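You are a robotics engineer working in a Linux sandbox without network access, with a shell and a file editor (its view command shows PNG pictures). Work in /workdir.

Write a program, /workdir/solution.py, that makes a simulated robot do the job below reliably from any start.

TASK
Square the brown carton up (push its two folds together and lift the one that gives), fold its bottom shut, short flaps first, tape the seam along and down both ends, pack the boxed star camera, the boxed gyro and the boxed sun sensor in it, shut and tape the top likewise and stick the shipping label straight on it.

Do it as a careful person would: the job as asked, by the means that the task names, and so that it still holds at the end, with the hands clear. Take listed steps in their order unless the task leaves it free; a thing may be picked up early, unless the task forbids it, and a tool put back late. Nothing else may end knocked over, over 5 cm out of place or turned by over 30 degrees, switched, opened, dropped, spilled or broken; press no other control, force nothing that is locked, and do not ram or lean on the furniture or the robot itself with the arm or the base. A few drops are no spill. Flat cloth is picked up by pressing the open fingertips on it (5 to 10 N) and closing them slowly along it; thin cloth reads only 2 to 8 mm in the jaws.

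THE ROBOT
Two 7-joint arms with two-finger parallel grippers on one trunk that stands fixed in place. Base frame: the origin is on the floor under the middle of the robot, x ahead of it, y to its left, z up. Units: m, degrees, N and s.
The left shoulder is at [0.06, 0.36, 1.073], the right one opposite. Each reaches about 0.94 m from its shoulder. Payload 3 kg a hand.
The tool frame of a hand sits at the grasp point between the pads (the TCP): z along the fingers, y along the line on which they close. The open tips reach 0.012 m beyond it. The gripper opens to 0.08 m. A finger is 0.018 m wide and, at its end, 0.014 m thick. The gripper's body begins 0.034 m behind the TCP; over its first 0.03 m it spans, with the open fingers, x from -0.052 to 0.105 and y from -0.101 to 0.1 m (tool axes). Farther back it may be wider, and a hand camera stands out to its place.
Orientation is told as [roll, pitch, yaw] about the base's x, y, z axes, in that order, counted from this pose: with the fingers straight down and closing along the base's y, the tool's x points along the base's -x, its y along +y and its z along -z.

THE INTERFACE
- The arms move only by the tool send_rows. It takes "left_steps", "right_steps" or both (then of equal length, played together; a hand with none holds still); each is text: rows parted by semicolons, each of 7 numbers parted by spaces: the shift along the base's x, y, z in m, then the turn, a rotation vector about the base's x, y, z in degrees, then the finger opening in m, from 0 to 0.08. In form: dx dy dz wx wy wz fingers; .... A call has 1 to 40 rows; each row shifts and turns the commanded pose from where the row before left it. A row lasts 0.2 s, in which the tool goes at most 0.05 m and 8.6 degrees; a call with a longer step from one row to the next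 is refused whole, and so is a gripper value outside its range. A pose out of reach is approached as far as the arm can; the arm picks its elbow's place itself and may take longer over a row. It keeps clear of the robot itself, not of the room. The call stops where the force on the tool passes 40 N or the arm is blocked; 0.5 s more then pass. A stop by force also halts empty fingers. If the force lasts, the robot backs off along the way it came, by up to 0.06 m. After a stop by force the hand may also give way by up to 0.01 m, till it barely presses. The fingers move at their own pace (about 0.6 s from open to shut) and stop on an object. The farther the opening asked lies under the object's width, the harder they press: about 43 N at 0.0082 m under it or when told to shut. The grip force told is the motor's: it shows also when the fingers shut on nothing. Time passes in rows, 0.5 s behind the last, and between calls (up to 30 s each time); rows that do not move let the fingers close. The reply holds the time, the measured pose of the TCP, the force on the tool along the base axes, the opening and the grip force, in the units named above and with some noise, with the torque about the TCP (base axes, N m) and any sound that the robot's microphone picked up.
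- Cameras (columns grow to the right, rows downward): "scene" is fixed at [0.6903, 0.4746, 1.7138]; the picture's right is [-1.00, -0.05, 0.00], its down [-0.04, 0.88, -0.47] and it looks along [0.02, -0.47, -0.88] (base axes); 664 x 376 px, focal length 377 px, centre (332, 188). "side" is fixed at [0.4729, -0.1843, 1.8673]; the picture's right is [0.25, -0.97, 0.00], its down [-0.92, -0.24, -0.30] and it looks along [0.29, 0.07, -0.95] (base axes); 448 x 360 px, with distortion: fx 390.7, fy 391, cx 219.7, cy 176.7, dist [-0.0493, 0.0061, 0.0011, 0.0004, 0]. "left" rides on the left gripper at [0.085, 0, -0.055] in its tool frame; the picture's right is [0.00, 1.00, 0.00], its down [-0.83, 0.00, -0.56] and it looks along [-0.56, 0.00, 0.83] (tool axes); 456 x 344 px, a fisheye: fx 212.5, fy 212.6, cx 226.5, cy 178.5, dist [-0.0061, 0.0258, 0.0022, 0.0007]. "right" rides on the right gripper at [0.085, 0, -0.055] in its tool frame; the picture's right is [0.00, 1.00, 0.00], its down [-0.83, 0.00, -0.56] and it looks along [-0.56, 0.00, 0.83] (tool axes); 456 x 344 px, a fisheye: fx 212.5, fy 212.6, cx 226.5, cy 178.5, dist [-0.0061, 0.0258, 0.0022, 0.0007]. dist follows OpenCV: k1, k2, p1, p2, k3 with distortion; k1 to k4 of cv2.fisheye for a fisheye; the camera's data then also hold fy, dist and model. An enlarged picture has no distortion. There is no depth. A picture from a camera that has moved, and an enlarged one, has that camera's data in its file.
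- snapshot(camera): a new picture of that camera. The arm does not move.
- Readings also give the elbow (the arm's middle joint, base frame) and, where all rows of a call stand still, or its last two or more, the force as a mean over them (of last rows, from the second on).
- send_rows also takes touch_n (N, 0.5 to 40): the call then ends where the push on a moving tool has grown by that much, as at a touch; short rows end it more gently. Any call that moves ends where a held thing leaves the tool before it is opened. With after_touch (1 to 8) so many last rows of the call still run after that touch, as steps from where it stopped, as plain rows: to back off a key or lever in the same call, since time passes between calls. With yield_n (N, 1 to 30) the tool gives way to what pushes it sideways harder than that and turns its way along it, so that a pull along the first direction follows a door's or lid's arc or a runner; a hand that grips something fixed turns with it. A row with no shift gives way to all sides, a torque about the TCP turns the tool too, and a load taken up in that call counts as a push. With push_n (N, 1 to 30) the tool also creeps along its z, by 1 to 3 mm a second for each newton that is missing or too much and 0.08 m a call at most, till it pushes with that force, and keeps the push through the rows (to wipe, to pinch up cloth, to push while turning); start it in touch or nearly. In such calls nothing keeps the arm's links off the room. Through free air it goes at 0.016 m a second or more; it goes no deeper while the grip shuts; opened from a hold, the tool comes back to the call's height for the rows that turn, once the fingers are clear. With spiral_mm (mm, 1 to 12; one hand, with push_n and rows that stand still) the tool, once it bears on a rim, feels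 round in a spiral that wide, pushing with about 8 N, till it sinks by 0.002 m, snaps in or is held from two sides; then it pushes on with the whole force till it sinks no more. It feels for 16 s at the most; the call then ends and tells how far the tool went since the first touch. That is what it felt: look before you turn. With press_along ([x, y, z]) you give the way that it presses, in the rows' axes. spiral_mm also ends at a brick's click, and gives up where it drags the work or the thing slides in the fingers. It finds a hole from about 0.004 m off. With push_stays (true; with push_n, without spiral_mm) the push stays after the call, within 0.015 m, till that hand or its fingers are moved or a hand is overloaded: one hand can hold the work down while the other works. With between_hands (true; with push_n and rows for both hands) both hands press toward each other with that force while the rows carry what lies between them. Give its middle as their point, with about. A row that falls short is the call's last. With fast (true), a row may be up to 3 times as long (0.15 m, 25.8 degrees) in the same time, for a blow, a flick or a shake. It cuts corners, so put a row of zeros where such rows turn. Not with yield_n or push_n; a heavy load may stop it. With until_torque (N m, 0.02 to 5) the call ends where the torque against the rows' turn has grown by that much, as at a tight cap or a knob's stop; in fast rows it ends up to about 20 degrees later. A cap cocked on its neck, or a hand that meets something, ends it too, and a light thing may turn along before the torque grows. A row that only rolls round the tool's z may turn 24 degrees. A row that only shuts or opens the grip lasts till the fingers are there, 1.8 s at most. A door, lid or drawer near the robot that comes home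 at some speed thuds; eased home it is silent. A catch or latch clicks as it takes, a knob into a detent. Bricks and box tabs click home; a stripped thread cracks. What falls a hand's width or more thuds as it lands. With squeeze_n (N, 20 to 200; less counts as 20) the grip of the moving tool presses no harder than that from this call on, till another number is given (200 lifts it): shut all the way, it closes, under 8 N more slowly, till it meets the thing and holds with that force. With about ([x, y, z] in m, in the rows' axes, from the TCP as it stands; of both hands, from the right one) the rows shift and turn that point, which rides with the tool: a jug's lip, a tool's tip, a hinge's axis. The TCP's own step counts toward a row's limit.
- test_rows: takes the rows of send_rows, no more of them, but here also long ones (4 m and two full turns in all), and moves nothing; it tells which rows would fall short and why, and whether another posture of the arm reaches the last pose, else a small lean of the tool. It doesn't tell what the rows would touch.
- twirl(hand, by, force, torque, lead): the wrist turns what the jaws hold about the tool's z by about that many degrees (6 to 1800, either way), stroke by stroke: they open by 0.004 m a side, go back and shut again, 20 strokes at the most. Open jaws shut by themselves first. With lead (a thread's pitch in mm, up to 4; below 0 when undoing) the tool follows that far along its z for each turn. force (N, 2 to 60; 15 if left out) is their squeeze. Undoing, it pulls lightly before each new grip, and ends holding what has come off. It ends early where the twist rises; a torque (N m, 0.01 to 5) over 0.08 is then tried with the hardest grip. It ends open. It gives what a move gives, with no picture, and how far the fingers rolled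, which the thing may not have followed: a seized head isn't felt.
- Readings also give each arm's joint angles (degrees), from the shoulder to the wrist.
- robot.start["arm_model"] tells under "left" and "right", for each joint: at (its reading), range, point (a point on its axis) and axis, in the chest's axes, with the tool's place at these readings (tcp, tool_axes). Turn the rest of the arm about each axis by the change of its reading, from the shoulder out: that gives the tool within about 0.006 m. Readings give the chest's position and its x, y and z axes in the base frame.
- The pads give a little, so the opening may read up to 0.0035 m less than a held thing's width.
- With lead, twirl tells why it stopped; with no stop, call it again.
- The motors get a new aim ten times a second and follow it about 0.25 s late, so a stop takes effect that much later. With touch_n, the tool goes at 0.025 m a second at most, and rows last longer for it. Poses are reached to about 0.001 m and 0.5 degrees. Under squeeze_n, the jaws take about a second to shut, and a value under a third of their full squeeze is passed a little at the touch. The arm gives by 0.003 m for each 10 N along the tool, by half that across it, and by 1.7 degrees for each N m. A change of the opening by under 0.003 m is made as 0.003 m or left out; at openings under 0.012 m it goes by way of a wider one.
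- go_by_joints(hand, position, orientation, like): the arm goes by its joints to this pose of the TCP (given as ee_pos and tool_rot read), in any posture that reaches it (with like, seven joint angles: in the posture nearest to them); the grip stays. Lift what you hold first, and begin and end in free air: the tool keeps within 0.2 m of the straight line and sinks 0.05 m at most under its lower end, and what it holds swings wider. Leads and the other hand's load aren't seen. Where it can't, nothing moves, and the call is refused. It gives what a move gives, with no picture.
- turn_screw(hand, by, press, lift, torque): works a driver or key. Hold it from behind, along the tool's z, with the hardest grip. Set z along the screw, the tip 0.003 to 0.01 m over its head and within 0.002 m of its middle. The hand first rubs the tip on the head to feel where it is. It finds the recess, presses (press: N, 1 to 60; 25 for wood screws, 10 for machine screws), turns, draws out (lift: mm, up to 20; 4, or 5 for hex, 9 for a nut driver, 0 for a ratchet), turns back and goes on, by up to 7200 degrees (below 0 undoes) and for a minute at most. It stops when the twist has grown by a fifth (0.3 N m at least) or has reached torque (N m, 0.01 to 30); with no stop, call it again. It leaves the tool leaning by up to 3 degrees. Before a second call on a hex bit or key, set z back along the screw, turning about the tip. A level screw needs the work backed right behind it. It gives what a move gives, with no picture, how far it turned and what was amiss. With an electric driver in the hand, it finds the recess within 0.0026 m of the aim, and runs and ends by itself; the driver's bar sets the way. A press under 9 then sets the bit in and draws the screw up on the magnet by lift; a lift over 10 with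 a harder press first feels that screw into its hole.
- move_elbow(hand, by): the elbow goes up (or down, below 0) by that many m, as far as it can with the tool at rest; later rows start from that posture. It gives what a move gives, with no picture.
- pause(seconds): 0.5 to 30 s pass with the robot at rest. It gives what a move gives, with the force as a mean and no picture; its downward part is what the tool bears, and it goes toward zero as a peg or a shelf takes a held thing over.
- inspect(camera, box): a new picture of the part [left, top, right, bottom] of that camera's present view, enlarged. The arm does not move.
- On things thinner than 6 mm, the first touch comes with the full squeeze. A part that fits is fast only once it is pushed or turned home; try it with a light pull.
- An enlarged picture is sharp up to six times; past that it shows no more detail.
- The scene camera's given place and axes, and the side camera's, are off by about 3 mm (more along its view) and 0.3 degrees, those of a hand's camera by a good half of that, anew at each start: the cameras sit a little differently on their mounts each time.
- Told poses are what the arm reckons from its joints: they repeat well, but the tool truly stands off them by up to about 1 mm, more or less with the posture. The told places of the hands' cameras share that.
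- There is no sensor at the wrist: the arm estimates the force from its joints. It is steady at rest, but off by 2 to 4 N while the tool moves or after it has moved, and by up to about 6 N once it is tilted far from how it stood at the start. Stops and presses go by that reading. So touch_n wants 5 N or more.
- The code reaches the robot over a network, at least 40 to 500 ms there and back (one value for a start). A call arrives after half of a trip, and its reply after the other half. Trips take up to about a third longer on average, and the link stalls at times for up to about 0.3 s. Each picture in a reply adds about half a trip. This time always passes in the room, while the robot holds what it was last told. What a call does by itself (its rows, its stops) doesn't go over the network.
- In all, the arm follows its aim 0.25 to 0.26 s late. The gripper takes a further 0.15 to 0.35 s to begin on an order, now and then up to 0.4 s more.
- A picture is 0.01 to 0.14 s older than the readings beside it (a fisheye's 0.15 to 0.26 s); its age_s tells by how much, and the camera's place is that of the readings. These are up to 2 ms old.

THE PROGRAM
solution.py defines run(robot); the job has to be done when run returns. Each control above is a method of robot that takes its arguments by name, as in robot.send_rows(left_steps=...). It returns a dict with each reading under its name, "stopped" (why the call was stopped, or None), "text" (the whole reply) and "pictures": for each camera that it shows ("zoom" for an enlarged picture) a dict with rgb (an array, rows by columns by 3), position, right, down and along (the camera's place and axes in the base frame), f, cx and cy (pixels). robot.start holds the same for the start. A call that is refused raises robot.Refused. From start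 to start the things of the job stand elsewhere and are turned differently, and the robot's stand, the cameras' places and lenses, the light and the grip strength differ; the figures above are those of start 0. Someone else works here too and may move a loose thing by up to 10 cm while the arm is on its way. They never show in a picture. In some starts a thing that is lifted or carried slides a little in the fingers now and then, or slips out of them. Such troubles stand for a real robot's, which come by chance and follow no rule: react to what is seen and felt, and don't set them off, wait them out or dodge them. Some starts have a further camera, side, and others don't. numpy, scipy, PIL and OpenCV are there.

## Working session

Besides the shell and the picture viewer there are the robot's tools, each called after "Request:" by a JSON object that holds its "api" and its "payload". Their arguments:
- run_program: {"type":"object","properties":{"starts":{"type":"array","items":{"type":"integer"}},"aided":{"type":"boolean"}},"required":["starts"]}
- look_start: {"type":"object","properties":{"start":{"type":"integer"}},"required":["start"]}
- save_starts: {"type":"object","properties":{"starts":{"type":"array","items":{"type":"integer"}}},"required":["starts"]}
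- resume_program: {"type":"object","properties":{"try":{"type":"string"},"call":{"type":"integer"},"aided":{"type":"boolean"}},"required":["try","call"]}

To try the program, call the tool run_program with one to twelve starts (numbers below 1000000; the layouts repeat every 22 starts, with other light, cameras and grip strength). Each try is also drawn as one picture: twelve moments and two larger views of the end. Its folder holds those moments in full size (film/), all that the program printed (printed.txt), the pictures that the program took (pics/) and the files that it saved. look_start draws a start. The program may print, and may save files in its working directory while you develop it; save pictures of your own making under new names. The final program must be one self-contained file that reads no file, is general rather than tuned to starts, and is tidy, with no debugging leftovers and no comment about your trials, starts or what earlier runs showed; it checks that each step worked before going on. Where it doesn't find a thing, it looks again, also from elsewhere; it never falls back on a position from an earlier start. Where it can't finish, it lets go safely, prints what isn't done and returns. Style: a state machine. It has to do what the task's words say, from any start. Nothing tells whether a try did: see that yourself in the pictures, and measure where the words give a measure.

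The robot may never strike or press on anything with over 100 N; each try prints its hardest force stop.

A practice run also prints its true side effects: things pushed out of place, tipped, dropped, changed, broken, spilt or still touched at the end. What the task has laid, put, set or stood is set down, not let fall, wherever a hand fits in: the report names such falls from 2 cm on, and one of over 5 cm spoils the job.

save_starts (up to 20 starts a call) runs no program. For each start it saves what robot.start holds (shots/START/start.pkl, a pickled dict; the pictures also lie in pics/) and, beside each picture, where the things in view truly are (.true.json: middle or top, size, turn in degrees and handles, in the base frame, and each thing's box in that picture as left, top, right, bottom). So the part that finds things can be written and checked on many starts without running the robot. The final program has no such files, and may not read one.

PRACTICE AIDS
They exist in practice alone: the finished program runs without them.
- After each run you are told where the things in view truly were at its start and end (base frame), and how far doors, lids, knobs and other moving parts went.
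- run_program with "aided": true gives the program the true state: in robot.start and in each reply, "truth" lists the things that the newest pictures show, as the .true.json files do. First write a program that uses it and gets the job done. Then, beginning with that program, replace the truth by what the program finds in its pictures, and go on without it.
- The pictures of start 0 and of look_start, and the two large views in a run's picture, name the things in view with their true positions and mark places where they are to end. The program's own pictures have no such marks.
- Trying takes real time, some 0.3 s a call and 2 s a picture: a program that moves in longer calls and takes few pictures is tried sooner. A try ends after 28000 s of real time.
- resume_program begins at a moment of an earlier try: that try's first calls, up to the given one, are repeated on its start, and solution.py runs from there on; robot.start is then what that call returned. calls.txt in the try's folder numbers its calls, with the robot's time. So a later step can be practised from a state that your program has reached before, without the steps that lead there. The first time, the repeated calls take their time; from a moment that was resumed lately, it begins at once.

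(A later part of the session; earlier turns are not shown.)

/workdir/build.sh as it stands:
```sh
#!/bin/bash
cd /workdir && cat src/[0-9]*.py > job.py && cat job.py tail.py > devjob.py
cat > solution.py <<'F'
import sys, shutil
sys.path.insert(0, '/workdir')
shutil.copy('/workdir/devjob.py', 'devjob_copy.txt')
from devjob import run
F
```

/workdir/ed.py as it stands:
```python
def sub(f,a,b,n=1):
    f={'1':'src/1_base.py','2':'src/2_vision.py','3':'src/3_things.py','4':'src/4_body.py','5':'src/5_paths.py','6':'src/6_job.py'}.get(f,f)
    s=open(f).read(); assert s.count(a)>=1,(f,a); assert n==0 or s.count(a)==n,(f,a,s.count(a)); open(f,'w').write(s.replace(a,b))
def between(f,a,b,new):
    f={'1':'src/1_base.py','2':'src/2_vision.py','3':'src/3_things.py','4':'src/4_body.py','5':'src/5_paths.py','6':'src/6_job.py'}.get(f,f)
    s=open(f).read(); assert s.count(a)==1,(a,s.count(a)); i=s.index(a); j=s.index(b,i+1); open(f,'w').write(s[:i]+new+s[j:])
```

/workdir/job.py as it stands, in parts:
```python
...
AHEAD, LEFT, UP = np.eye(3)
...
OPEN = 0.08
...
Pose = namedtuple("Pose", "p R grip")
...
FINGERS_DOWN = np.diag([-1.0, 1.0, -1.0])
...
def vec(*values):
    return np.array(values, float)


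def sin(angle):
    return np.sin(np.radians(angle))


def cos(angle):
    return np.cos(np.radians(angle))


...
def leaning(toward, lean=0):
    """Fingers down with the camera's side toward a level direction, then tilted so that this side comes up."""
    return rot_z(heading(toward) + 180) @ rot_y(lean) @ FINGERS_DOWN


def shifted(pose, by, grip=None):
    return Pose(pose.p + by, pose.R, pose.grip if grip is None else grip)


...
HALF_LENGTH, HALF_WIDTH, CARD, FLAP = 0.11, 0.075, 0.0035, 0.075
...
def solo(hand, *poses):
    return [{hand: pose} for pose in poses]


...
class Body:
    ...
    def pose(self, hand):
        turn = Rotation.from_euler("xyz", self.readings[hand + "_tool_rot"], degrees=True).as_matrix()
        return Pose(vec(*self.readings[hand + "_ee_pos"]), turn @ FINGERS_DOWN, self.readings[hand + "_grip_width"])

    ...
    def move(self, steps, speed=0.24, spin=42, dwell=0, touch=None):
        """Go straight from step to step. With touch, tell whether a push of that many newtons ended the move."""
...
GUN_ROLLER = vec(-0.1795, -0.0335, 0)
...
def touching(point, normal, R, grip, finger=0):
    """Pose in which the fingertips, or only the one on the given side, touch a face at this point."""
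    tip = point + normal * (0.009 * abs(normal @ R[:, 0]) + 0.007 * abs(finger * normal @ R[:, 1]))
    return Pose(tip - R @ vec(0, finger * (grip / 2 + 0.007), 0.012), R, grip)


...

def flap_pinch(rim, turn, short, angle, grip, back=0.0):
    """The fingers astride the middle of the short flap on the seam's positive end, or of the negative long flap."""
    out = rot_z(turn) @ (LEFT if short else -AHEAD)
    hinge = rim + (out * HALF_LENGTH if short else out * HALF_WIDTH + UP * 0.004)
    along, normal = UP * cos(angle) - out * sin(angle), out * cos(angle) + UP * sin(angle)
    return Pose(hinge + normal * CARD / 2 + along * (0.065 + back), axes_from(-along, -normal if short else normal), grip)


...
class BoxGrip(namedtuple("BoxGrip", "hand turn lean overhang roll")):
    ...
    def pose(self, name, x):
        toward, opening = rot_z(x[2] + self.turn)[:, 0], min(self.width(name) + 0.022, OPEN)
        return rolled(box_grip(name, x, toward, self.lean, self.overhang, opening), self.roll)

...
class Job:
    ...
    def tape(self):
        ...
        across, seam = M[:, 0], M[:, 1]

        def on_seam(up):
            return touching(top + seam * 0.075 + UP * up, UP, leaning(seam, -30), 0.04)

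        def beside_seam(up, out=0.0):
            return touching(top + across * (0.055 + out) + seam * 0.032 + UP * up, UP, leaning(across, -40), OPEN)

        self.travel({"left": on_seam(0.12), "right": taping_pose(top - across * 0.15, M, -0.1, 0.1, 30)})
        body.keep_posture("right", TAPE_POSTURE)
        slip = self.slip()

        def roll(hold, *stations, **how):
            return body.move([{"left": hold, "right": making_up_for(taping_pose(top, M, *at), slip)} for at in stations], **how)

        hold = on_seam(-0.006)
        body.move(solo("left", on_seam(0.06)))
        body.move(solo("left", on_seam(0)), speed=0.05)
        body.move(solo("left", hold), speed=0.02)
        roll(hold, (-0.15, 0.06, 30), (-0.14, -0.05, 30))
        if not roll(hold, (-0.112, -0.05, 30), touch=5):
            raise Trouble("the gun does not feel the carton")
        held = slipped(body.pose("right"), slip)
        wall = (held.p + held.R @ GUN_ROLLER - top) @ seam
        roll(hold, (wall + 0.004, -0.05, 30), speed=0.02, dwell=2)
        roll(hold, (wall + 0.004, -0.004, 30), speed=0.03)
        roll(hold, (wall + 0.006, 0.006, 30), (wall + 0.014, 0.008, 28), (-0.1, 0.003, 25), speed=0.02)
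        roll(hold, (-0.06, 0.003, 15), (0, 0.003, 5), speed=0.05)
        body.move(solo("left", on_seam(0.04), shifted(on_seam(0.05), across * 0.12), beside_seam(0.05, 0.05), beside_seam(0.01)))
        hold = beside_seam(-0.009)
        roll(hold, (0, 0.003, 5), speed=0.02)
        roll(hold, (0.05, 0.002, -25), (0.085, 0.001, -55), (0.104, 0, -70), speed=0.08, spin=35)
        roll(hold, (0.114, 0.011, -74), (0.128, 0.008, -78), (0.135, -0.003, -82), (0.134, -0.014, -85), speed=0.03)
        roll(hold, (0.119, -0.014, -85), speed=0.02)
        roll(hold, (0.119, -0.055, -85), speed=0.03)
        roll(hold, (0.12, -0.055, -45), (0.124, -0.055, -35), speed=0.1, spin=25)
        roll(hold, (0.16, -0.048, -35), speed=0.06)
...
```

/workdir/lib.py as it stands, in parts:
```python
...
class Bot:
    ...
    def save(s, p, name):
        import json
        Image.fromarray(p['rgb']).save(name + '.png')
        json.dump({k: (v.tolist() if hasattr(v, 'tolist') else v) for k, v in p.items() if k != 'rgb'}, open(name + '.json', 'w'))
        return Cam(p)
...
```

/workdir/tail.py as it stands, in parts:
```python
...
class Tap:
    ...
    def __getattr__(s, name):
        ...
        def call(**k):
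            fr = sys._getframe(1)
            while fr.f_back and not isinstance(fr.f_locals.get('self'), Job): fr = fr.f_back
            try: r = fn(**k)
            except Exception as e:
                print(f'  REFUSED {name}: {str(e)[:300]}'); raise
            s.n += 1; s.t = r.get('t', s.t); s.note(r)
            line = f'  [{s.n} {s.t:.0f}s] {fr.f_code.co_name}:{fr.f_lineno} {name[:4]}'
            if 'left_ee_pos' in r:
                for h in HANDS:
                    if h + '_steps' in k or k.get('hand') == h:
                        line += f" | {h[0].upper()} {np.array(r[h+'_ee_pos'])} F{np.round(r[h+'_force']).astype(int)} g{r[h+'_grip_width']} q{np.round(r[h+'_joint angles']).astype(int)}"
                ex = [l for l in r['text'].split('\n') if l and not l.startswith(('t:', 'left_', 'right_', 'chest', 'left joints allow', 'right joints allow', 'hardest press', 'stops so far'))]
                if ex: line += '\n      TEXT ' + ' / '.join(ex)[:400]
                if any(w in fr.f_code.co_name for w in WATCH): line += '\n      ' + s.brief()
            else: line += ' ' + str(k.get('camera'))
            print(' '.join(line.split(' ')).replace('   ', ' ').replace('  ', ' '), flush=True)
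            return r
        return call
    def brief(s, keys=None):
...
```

View /workdir/v/a.png

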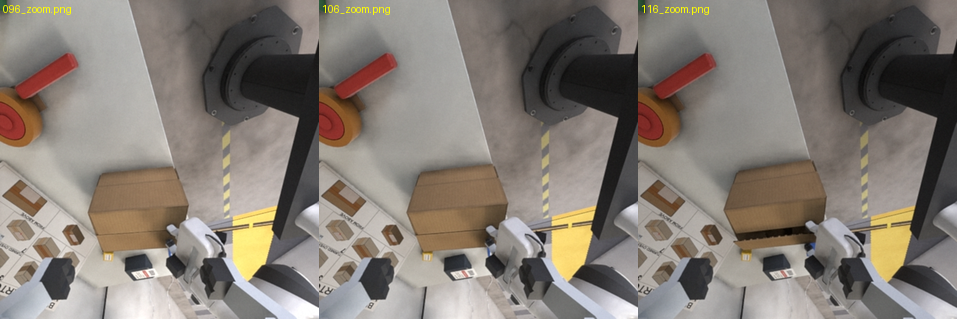

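```bash
cd /workdir && python3 - <<'E'
from ed import *
sub('5','''def flap_pinch(''','''def shutting(top, M, angle, press=0.0):
    """One fingertip on each long flap near the seam's end, following their arcs so as not to shove the carton."""
    radius, seam = 0.05, M[:, 1]
    up = radius * cos(angle) + CARD * (sin(angle) - 1) - press
    opening = 2 * (HALF_WIDTH - radius * sin(angle) + CARD * cos(angle))
    return touching(top + seam * 0.075 + UP * up, UP, leaning(seam, -30), min(opening, OPEN))


def flap_pinch(''')
between('6','''        def on_seam(up):''','''        def beside_seam''','')
sub('6','on_seam(0.12)','shifted(shutting(top, M, 45), UP * 0.08)')
between('6','''        hold = on_seam(-0.006)''','''        roll(hold, (-0.15, 0.06, 30)''','''        hold = shutting(top, M, 90, 0.007)
        body.move(solo("left", shutting(top, M, 38)))
        body.move(solo("left", *(shutting(top, M, angle) for angle in (50, 58, 66, 74, 82, 90)), hold), speed=0.017, dwell=2)
''')
sub('6','''        roll(hold, (wall + 0.004, -0.004, 30), speed=0.03)
        roll(hold, (wall + 0.006, 0.006, 30), (wall + 0.014, 0.008, 28), (-0.1, 0.003, 25), speed=0.02)
''','''        roll(hold, (wall + 0.004, -0.016, 30), speed=0.03)
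        roll(hold, (wall - 0.003, -0.008, 30), (wall - 0.003, 0.008, 30), (wall + 0.006, 0.015, 28), speed=0.03)
        roll(hold, (-0.104, 0.014, 25), (-0.1, 0.003, 22), speed=0.02)
''')
sub('6','on_seam(0.04), shifted(on_seam(0.05), across * 0.12)','shifted(hold, UP * 0.045), shifted(hold, UP * 0.055 + across * 0.12)')
sub('tail.py',"if any(w in fr.f_code.co_name for w in WATCH): line += '\\n      ' + s.brief()","""if any(w in fr.f_code.co_name for w in WATCH): line += '\\n      ' + s.brief()
                if fr.f_code.co_name == 'tape' and 'top' in fr.f_locals:
                    P = Pose(vec(*r['right_ee_pos']), Rotation.from_euler('xyz', r['right_tool_rot'], degrees=True).as_matrix() @ FINGERS_DOWN, 0)
                    line += ' roller ' + str(((P.p + P.R @ GUN_ROLLER - fr.f_locals['top']) @ fr.f_locals['M']).round(4))""")
E
./build.sh
cat > cfg.py <<'E'
RESUME='045_start1/state_67.pkl'
WATCH=('tape',)
def hook(job):
    if job.state=='tip_on_end': print('TAPED',job.taped); return True
E
cat > lg.sh <<'E'
#!/bin/bash
# lg.sh run [from] [to]
sed -n "/STATE ${2:-}/,/STATE ${3:-zzz}/p" /workdir/runs/$1/log.txt | grep -v " snap \(left\|right\)" | sed 's/q\[[^]]*\]//g; s/truth: brown carton//; s/ [lr]t=-\?0.[0-9]//g; s/ send//; s/; the commanded pose.*//; s/the force on the tool //; s/  */ /g' | cut -c1-${W:-200}
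E
chmod +x lg.sh
```

```text
(no output)
```

Request:
{"api": "resume_program", "payload": {"try": "045_start1", "call": 67, "aided": true}}

```text
start 1: the program ran to its end; ended at 224 s after 44 calls; force stops 0; side effects: none; picture: runs/047_start1/film.png
truly, at the start (base frame, m): brown carton middle [0.725, 0.125, 0.742], turned -103.0 degrees; boxed star camera middle [0.732, -0.48, 0.761], turned -41.0 degrees; brown carton inside top [0.681, 0.136, 0.818], turned -103.0 degrees; boxed gyro middle [0.604, 0.357, 0.76], turned 165.0 degrees; boxed sun sensor middle [0.915, 0.281, 0.756], turned 58.0 degrees; shipping label middle [0.782, 0.42, 0.815], turned -92.0 degrees; red tape gun middle [0.697, -0.212, 0.769], turned 4.0 degrees; brown carton back wall middle [0.69, -0.021, 0.751], turned to 178.0 degrees (shut 90.0, open 0.0); brown carton back bottom flap middle [0.603, 0.0, 0.751], turned to 0.0 degrees (shut 90.0, open 0.0); brown carton back top flap middle [0.776, -0.041, 0.751], turned to 0.0 degrees (shut 90.0, open 0.0); brown carton left bottom flap middle [0.65, 0.179, 0.748], turned to 0.0 degrees (shut 90.0, open 0.0); brown carton front bottom flap middle [0.638, 0.146, 0.742], turned to 0.0 degrees (shut 90.0, open 0.0); brown carton front top flap middle [0.811, 0.105, 0.742], turned to 0.0 degrees (shut 90.0, open 0.0); brown carton left wall middle [0.733, 0.159, 0.748], turned to 2.0 degrees (shut 90.0, open 0.0); brown carton left top flap middle [0.815, 0.14, 0.748], turned to 0.0 degrees (shut 90.0, open 0.0); leaflet middle [1.026, -0.022, 0.873], turned -82.0 degrees
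truly, at the end (base frame, m): brown carton middle [0.623, -0.062, 0.866], turned -18.0 degrees; boxed star camera middle [0.732, -0.48, 0.761], turned -41.0 degrees; brown carton inside top [0.647, 0.011, 0.911], turned -18.0 degrees; boxed gyro middle [0.604, 0.357, 0.76], turned 165.0 degrees; boxed sun sensor middle [0.915, 0.281, 0.756], turned 58.0 degrees; shipping label middle [0.782, 0.42, 0.815], turned -92.0 degrees; brown carton right bottom flap middle [0.721, -0.012, 0.912], turned to 92.6 degrees (shut 90.0, open 0.0); brown carton front bottom flap middle [0.635, -0.026, 0.917], turned to 90.3 degrees (shut 90.0, open 0.0); brown carton right wall middle [0.756, -0.025, 0.866], turned to 87.4 degrees (shut 90.0, open 0.0); brown carton left bottom flap middle [0.579, 0.031, 0.913], turned to 90.1 degrees (shut 90.0, open 0.0); brown carton left wall middle [0.544, 0.044, 0.866], turned to 87.4 degrees (shut 90.0, open 0.0); brown carton back bottom flap middle [0.665, 0.045, 0.917], turned to 90.3 degrees (shut 90.0, open 0.0); brown carton right top flap middle [0.756, -0.025, 0.782], turned to -0.0 degrees (shut 90.0, open 0.0); brown carton back wall middle [0.677, 0.082, 0.866], turned to 92.6 degrees (shut 90.0, open 0.0); brown carton front top flap middle [0.623, -0.062, 0.778], turned to 0.4 degrees (shut 90.0, open 0.0); brown carton left top flap middle [0.544, 0.044, 0.782], turned to 0.0 degrees (shut 90.0, open 0.0)
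truly, parts that move: brown carton back wall turns from 90 (shut) to 0 (open) degrees: 178 at the start, 92.6 to 178 on the way, 92.6 at the end; brown carton back bottom flap turns from 90 (shut) to 0 (open) degrees: 0 at the start, 0 to 90.3 on the way, 90.3 at the end; brown carton back top flap turns from 90 (shut) to 0 (open) degrees: 0 at the start, 0 to 1.6 on the way, 1.6 at the end; brown carton left bottom flap turns from 90 (shut) to 0 (open) degrees: 0 at the start, 0 to 90.1 on the way, 90.1 at the end; brown carton front bottom flap turns from 90 (shut) to 0 (open) degrees: 0 at the start, 0 to 90.3 on the way, 90.3 at the end; brown carton front top flap turns from 90 (shut) to 0 (open) degrees: 0 at the start, 0 to 0.8 on the way, 0.4 at the end; brown carton left wall turns from 90 (shut) to 0 (open) degrees: 2 at the start, 2 to 87.4 on the way, 87.4 at the end; brown carton left top flap turns from 90 (shut) to 0 (open) degrees: 0 at the start, 0 to 0 on the way, 0 at the end
last state tip_on_end t=224
TAPED [1.0, 1.0, 1.0]
```

```bash
cd /workdir && ./lg.sh 047_start1
```

```text
STATE tape call 67 t=132 wall=0
 [68 136s] travel:1147 | R [ 0.7838 -0.3365 0.929 ] F[2 0 2] g0.0501 
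 find tape gun: [ 0.7911 -0.3194 1.125 ] fits [(0.99, 0.82)] truth: red tape gun [0.79, -0.32, 0.769] y0.0 t0
 [70 137s] take:1216 | R [ 0.7543 -0.3363 0.8141] F[ 0 -1 1] g0.0501 
 [71 139s] take:1217 | R [ 0.7546 -0.3362 0.7695] F[ 2 -2 2] g0.0501 
 [72 140s] take:1218 | R [ 0.7545 -0.3362 0.7695] F[ 0 -1 4] g0.0219 
 [74 142s] take:1225 | R [ 0.7546 -0.3368 0.7938] F[ 0 -2 -4] g0.0219 
 [75 147s] travel:1147 | L [0.5729 0.035 1.0498] F[ 2 -1 -1] g0.0795 | R [ 0.8121 -0.2014 1.1586] F[ 4 -2 -4] g0.0219 
 [76 150s] tape:1524 go_b | R [ 0.8122 -0.2013 1.1583] F[ 3 -2 -4] g0.0219 
 [0.622, -0.067, 0.866] y-18.0 t90 lb=89.7 fb=51.4 bb=51.0 lw=87.4 rb=92.6 bt=0.6 roller [-0.1499 -0.0997 0.0992]
 slip tape gun [-0.0024 -0.0025 0. ] truth: red tape gun [0.809, -0.2, 1.119] y162.0 t90
 [78 151s] tape:1531 | L [0.5725 0.0327 0.9745] F[ 1 -2 -1] g0.0795 
 [0.622, -0.067, 0.866] y-18.0 t90 lb=89.7 fb=51.4 bb=51.0 lw=87.4 rb=92.6 bt=0.6 roller [-0.15 -0.0997 0.0992]
 [79 155s] tape:1532 | L [0.5733 0.0323 0.933 ] F[3 0 8] g0.051 
 [0.621, -0.064, 0.866] y-18.0 t90 lb=89.7 lw=87.4 fb=89.4 bb=89.3 rb=92.6 bt=0.7 roller [-0.15 -0.0996 0.0993]
 [80 157s] tape:1533 | L [0.5733 0.0323 0.9328] F[ 2 -2 7] g0.051 | R [ 0.8974 -0.0687 1.012 ] F[ 2 -1 -2] g0.0219 
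 [0.621, -0.064, 0.866] y-18.0 t90 lb=89.7 lw=87.4 fb=89.7 bb=89.6 rb=92.6 bt=0.6 roller [ 0.0027 -0.1406 -0.0475]
 [81 159s] tape:1534 | L [0.5727 0.0322 0.9363] F[1 0 4] g0.0516 | R [ 0.8796 -0.063 1.0121] F[ 3 -3 -3] g0.0219 
 TEXT heard: rip / stopped in row 1 (right hand): changed by as much as was asked
 [0.621, -0.064, 0.866] y-18.0 t90 lb=89.6 lw=87.4 fb=85.8 bb=85.9 rb=92.6 bt=0.5 roller [ 0.0022 -0.1234 -0.0486]
 [82 161s] tape:1538 | L [0.5728 0.0323 0.9323] F[-1 1 12] g0.051 | R [ 0.8783 -0.0642 1.0112] F[ 7 -4 -3] g0.0219 
 [0.621, -0.064, 0.866] y-18.0 t90 lb=90.0 lw=87.4 fb=90.3 bb=90.3 rb=92.6 bt=0.5 roller [ 0.0021 -0.1232 -0.0501]
 [83 162s] tape:1539 | L [0.5726 0.0324 0.9323] F[-1 1 13] g0.051 | R [ 0.8782 -0.0643 1.0452] F[ 6 -2 -3] g0.0219 
 TEXT heard: rip
 [0.62, -0.064, 0.867] y-18.0 t90 lb=90.0 lw=87.4 fb=90.3 bb=90.3 rb=92.6 bt=0.5 roller [ 0.0017 -0.1229 -0.0159]
 [84 165s] tape:1540 | L [0.5728 0.0323 0.9323] F[ 0 1 12] g0.051 | R [ 0.8696 -0.0602 1.0805] F[ 1 -1 -2] g0.0219 
 [0.621, -0.064, 0.866] y-18.0 t90 lb=90.0 lw=87.4 fb=90.3 bb=90.3 rb=92.6 bt=0.5 roller [ 0.0028 -0.1152 0.0179]
 [85 167s] tape:1541 | L [0.5728 0.0323 0.9323] F[ 0 0 12] g0.0513 | R [ 0.8393 -0.0507 1.0808] F[ 2 -1 0] g0.0219 
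 TEXT heard: rip
 [0.621, -0.064, 0.866] y-18.0 t90 lb=90.0 lw=87.4 fb=90.3 bb=90.3 rb=92.6 bt=0.5 roller [ 0.0021 -0.0973 0.008 ]
 [86 171s] tape:1542 | L [0.5728 0.0323 0.9322] F[ 0 1 12] g0.0513 | R [ 0.6961 -0.0043 1.1033] F[ 3 -1 4] g0.0219 
 TEXT heard: rip, rip
 [0.621, -0.064, 0.866] y-18.0 t90 lb=90.0 lw=87.4 fb=90.3 bb=90.3 rb=92.6 bt=0.5 roller [0.0021 0.0044 0.0075]
 [87 175s] tape:1543 | L [0.6382 0.0781 0.9424] F[ 0 1 -1] g0.0795 
 [0.621, -0.064, 0.866] y-18.0 t90 bb=90.3 lb=90.0 fb=90.3 rb=92.6 lw=87.4 bt=0.7 roller [0.002 0.0045 0.0076]
 [88 177s] tape:1545 | L [0.6381 0.0779 0.9327] F[-7 1 23] g0.0798 | R [ 0.696 -0.0043 1.1033] F[2 0 3] g0.0219 
 [0.621, -0.063, 0.866] y-18.0 t90 bb=90.3 lb=90.0 fb=90.3 lw=87.4 rb=92.6 bt=0.7 roller [0.002 0.0045 0.0075]
 [89 182s] tape:1546 | L [0.6383 0.0782 0.9327] F[-6 1 23] g0.0798 | R [0.398 0.0917 1.0158] F[ 2 -4 5] g0.0222 
 TEXT heard: rip, rip, rip, rip
 [0.621, -0.063, 0.866] y-18.0 t90 bb=90.3 lb=90.1 fb=90.3 lw=87.4 rb=92.6 bt=0.9 roller [0.0023 0.1063 0.0044]
 [90 187s] tape:1547 | L [0.6384 0.0782 0.9327] F[-6 1 24] g0.0798 | R [0.352 0.1055 0.9567] F[ 2 -2 -2] g0.0219 
 [0.621, -0.063, 0.866] y-18.0 t90 bb=90.3 lb=90.1 fb=90.3 lw=87.4 rb=92.6 bt=0.9 roller [ 0.0018 0.1376 -0.0152]
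 [91 188s] tape:1548 | L [0.6389 0.0784 0.9327] F[-4 0 25] g0.0798 | R [0.3643 0.1025 0.9573] F[-2 1 -2] g0.0219 
 TEXT heard: rip
 [0.621, -0.063, 0.866] y-18.0 t90 bb=90.3 lb=90.1 fb=90.3 lw=87.4 rb=92.6 bt=1.1 roller [ 0.0028 0.1252 -0.0155]
 [92 190s] tape:1549 | L [0.6392 0.0783 0.9327] F[-3 -1 24] g0.0798 | R [0.3648 0.1018 0.9155] F[-2 -1 0] g0.0219 
 TEXT heard: rip
 [0.622, -0.063, 0.866] y-18.0 t90 bb=90.3 lb=90.1 fb=90.3 lw=87.4 rb=92.6 bt=1.1 roller [ 0.0026 0.1245 -0.0573]
 [93 193s] tape:1550 | L [0.6405 0.0784 0.9329] F[ 0 -1 22] g0.0798 | R [0.458 0.0708 1.0353] F[ 1 0 -2] g0.0219 
 [0.624, -0.063, 0.866] y-18.0 t90 bb=90.3 lb=90.1 fb=90.3 lw=87.4 rb=92.6 bt=1.4 roller [ 0.0012 0.1271 -0.0525]
 [94 194s] tape:1551 | L [0.6405 0.0784 0.9329] F[ 0 -2 22] g0.0798 | R [0.4242 0.0819 1.0418] F[ 2 -1 -3] g0.0219 
 [0.624, -0.063, 0.866] y-18.0 t90 bb=90.3 lb=90.1 fb=90.3 lw=87.4 rb=92.6 bt=1.4 roller [ 0.0012 0.1621 -0.0457]
 [95 196s] tape:1552 | L [0.6405 0.0784 0.9329] F[ 1 -1 21] g0.0798 | R [0.4234 0.0822 1.1902] F[ 2 -1 -3] g0.0219 
 TEXT heard: snap
 [0.624, -0.063, 0.866] y-18.0 t90 bb=90.3 lb=90.1 fb=90.3 lw=87.4 rb=92.6 bt=1.5 roller [0.001 0.1641 0.1022]
 [96 198s] tape:1553 | L [0.6686 0.174 0.9935] F[-2 -1 0] g0.0795 
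 [0.623, -0.062, 0.866] y-18.0 t90 bb=90.3 lb=90.1 rb=92.6 fb=90.3 lw=87.4 bt=1.6 roller [0.0013 0.1634 0.1017]
STATE put_gun_back call 96 t=198 wall=129
 [97 201s] travel:1147 | L [0.5497 0.4201 1.0963] F[ 0 -3 -2] g0.0795 
 [98 206s] travel:1147 | R [ 0.7534 -0.3376 0.7947] F[ 3 -1 -5] g0.0219 
 slip tape gun [ 0.0021 -0.001 0.125 ] truth: red tape gun [0.789, -0.32, 0.794] y0.0 t1
 [100 208s] set_down:1238 | R [ 0.7563 -0.3363 0.7826] F[ 3 0 -4] g0.0219 
 [101 209s] set_down:1239 | R [ 0.7564 -0.3369 0.7698] F[ 3 1 -3] g0.0219 
 TEXT stopped in row 1 (right hand): changed by as much as was asked
 [102 211s] set_down:1242 | R [ 0.7566 -0.336 0.7699] F[1 0 0] g0.0498 
 [103 212s] put_on_table:1250 | R [ 0.7565 -0.3363 0.8596] F[ 2 -2 0] g0.0498 
STATE check_tape call 103 t=212 wall=154
 [104 215s] travel:1147 | L [0.5636 0.2229 1.1396] F[ 1 -1 -1] g0.0795 | R [ 0.563 -0.2045 1.1402] F[2 0 0] g0.0798 
 [105 217s] look_from:1152 go_b | L [0.5634 0.2227 1.1394] F[-1 0 -2] g0.0795 
 [106 220s] look_from:1152 go_b | R [ 0.5632 -0.2046 1.1406] F[ 3 -2 2] g0.0798 
 find bottom: [ 0.651 0.0114 71.3125 -0.8125 90. 90. 85.5 86.25 ] fits [(0.98, 0.94)] [0.623, -0.062, 0.866] y-18.0 t90 brown carton inside [0.647, 0.011, 0.911] y-18.0 tNone fb=90.3 lb=90.1 bb=90.3 l
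 [109 224s] travel:1147 | L [0.4796 0.1489 1.0677] F[ 1 -1 1] g0.0795 | R [ 0.7545 -0.1442 1.0324] F[ 0 -3 0] g0.0798 
STATE tip_on_end call 111 t=224 wall=171
TAPED [1.0, 1.0, 1.0]
```

```bash
cd /workdir && ls runs/047_start1/pics/ | tail -12; python3 - <<'E'
from PIL import Image
import glob
L=sorted(glob.glob('/workdir/runs/047_start1/pics/*_left.png'))[-1]; R=sorted(glob.glob('/workdir/runs/047_start1/pics/*_right.png'))[-1]
im=Image.new('RGB',(1368,688))
im.paste(Image.open(L).crop((114,60,342,290)).resize((684,688),Image.BICUBIC),(0,0)); im.paste(Image.open(R).crop((114,60,342,290)).resize((684,688),Image.BICUBIC),(684,0)); im.save('/workdir/v/a.png')
E
```

```text
099_right.json
099_right.png
126_right.json
126_right.png
135_left.json
135_left.png
136_right.json
136_right.png
138_left.json
138_left.png
139_right.json
139_right.png
```

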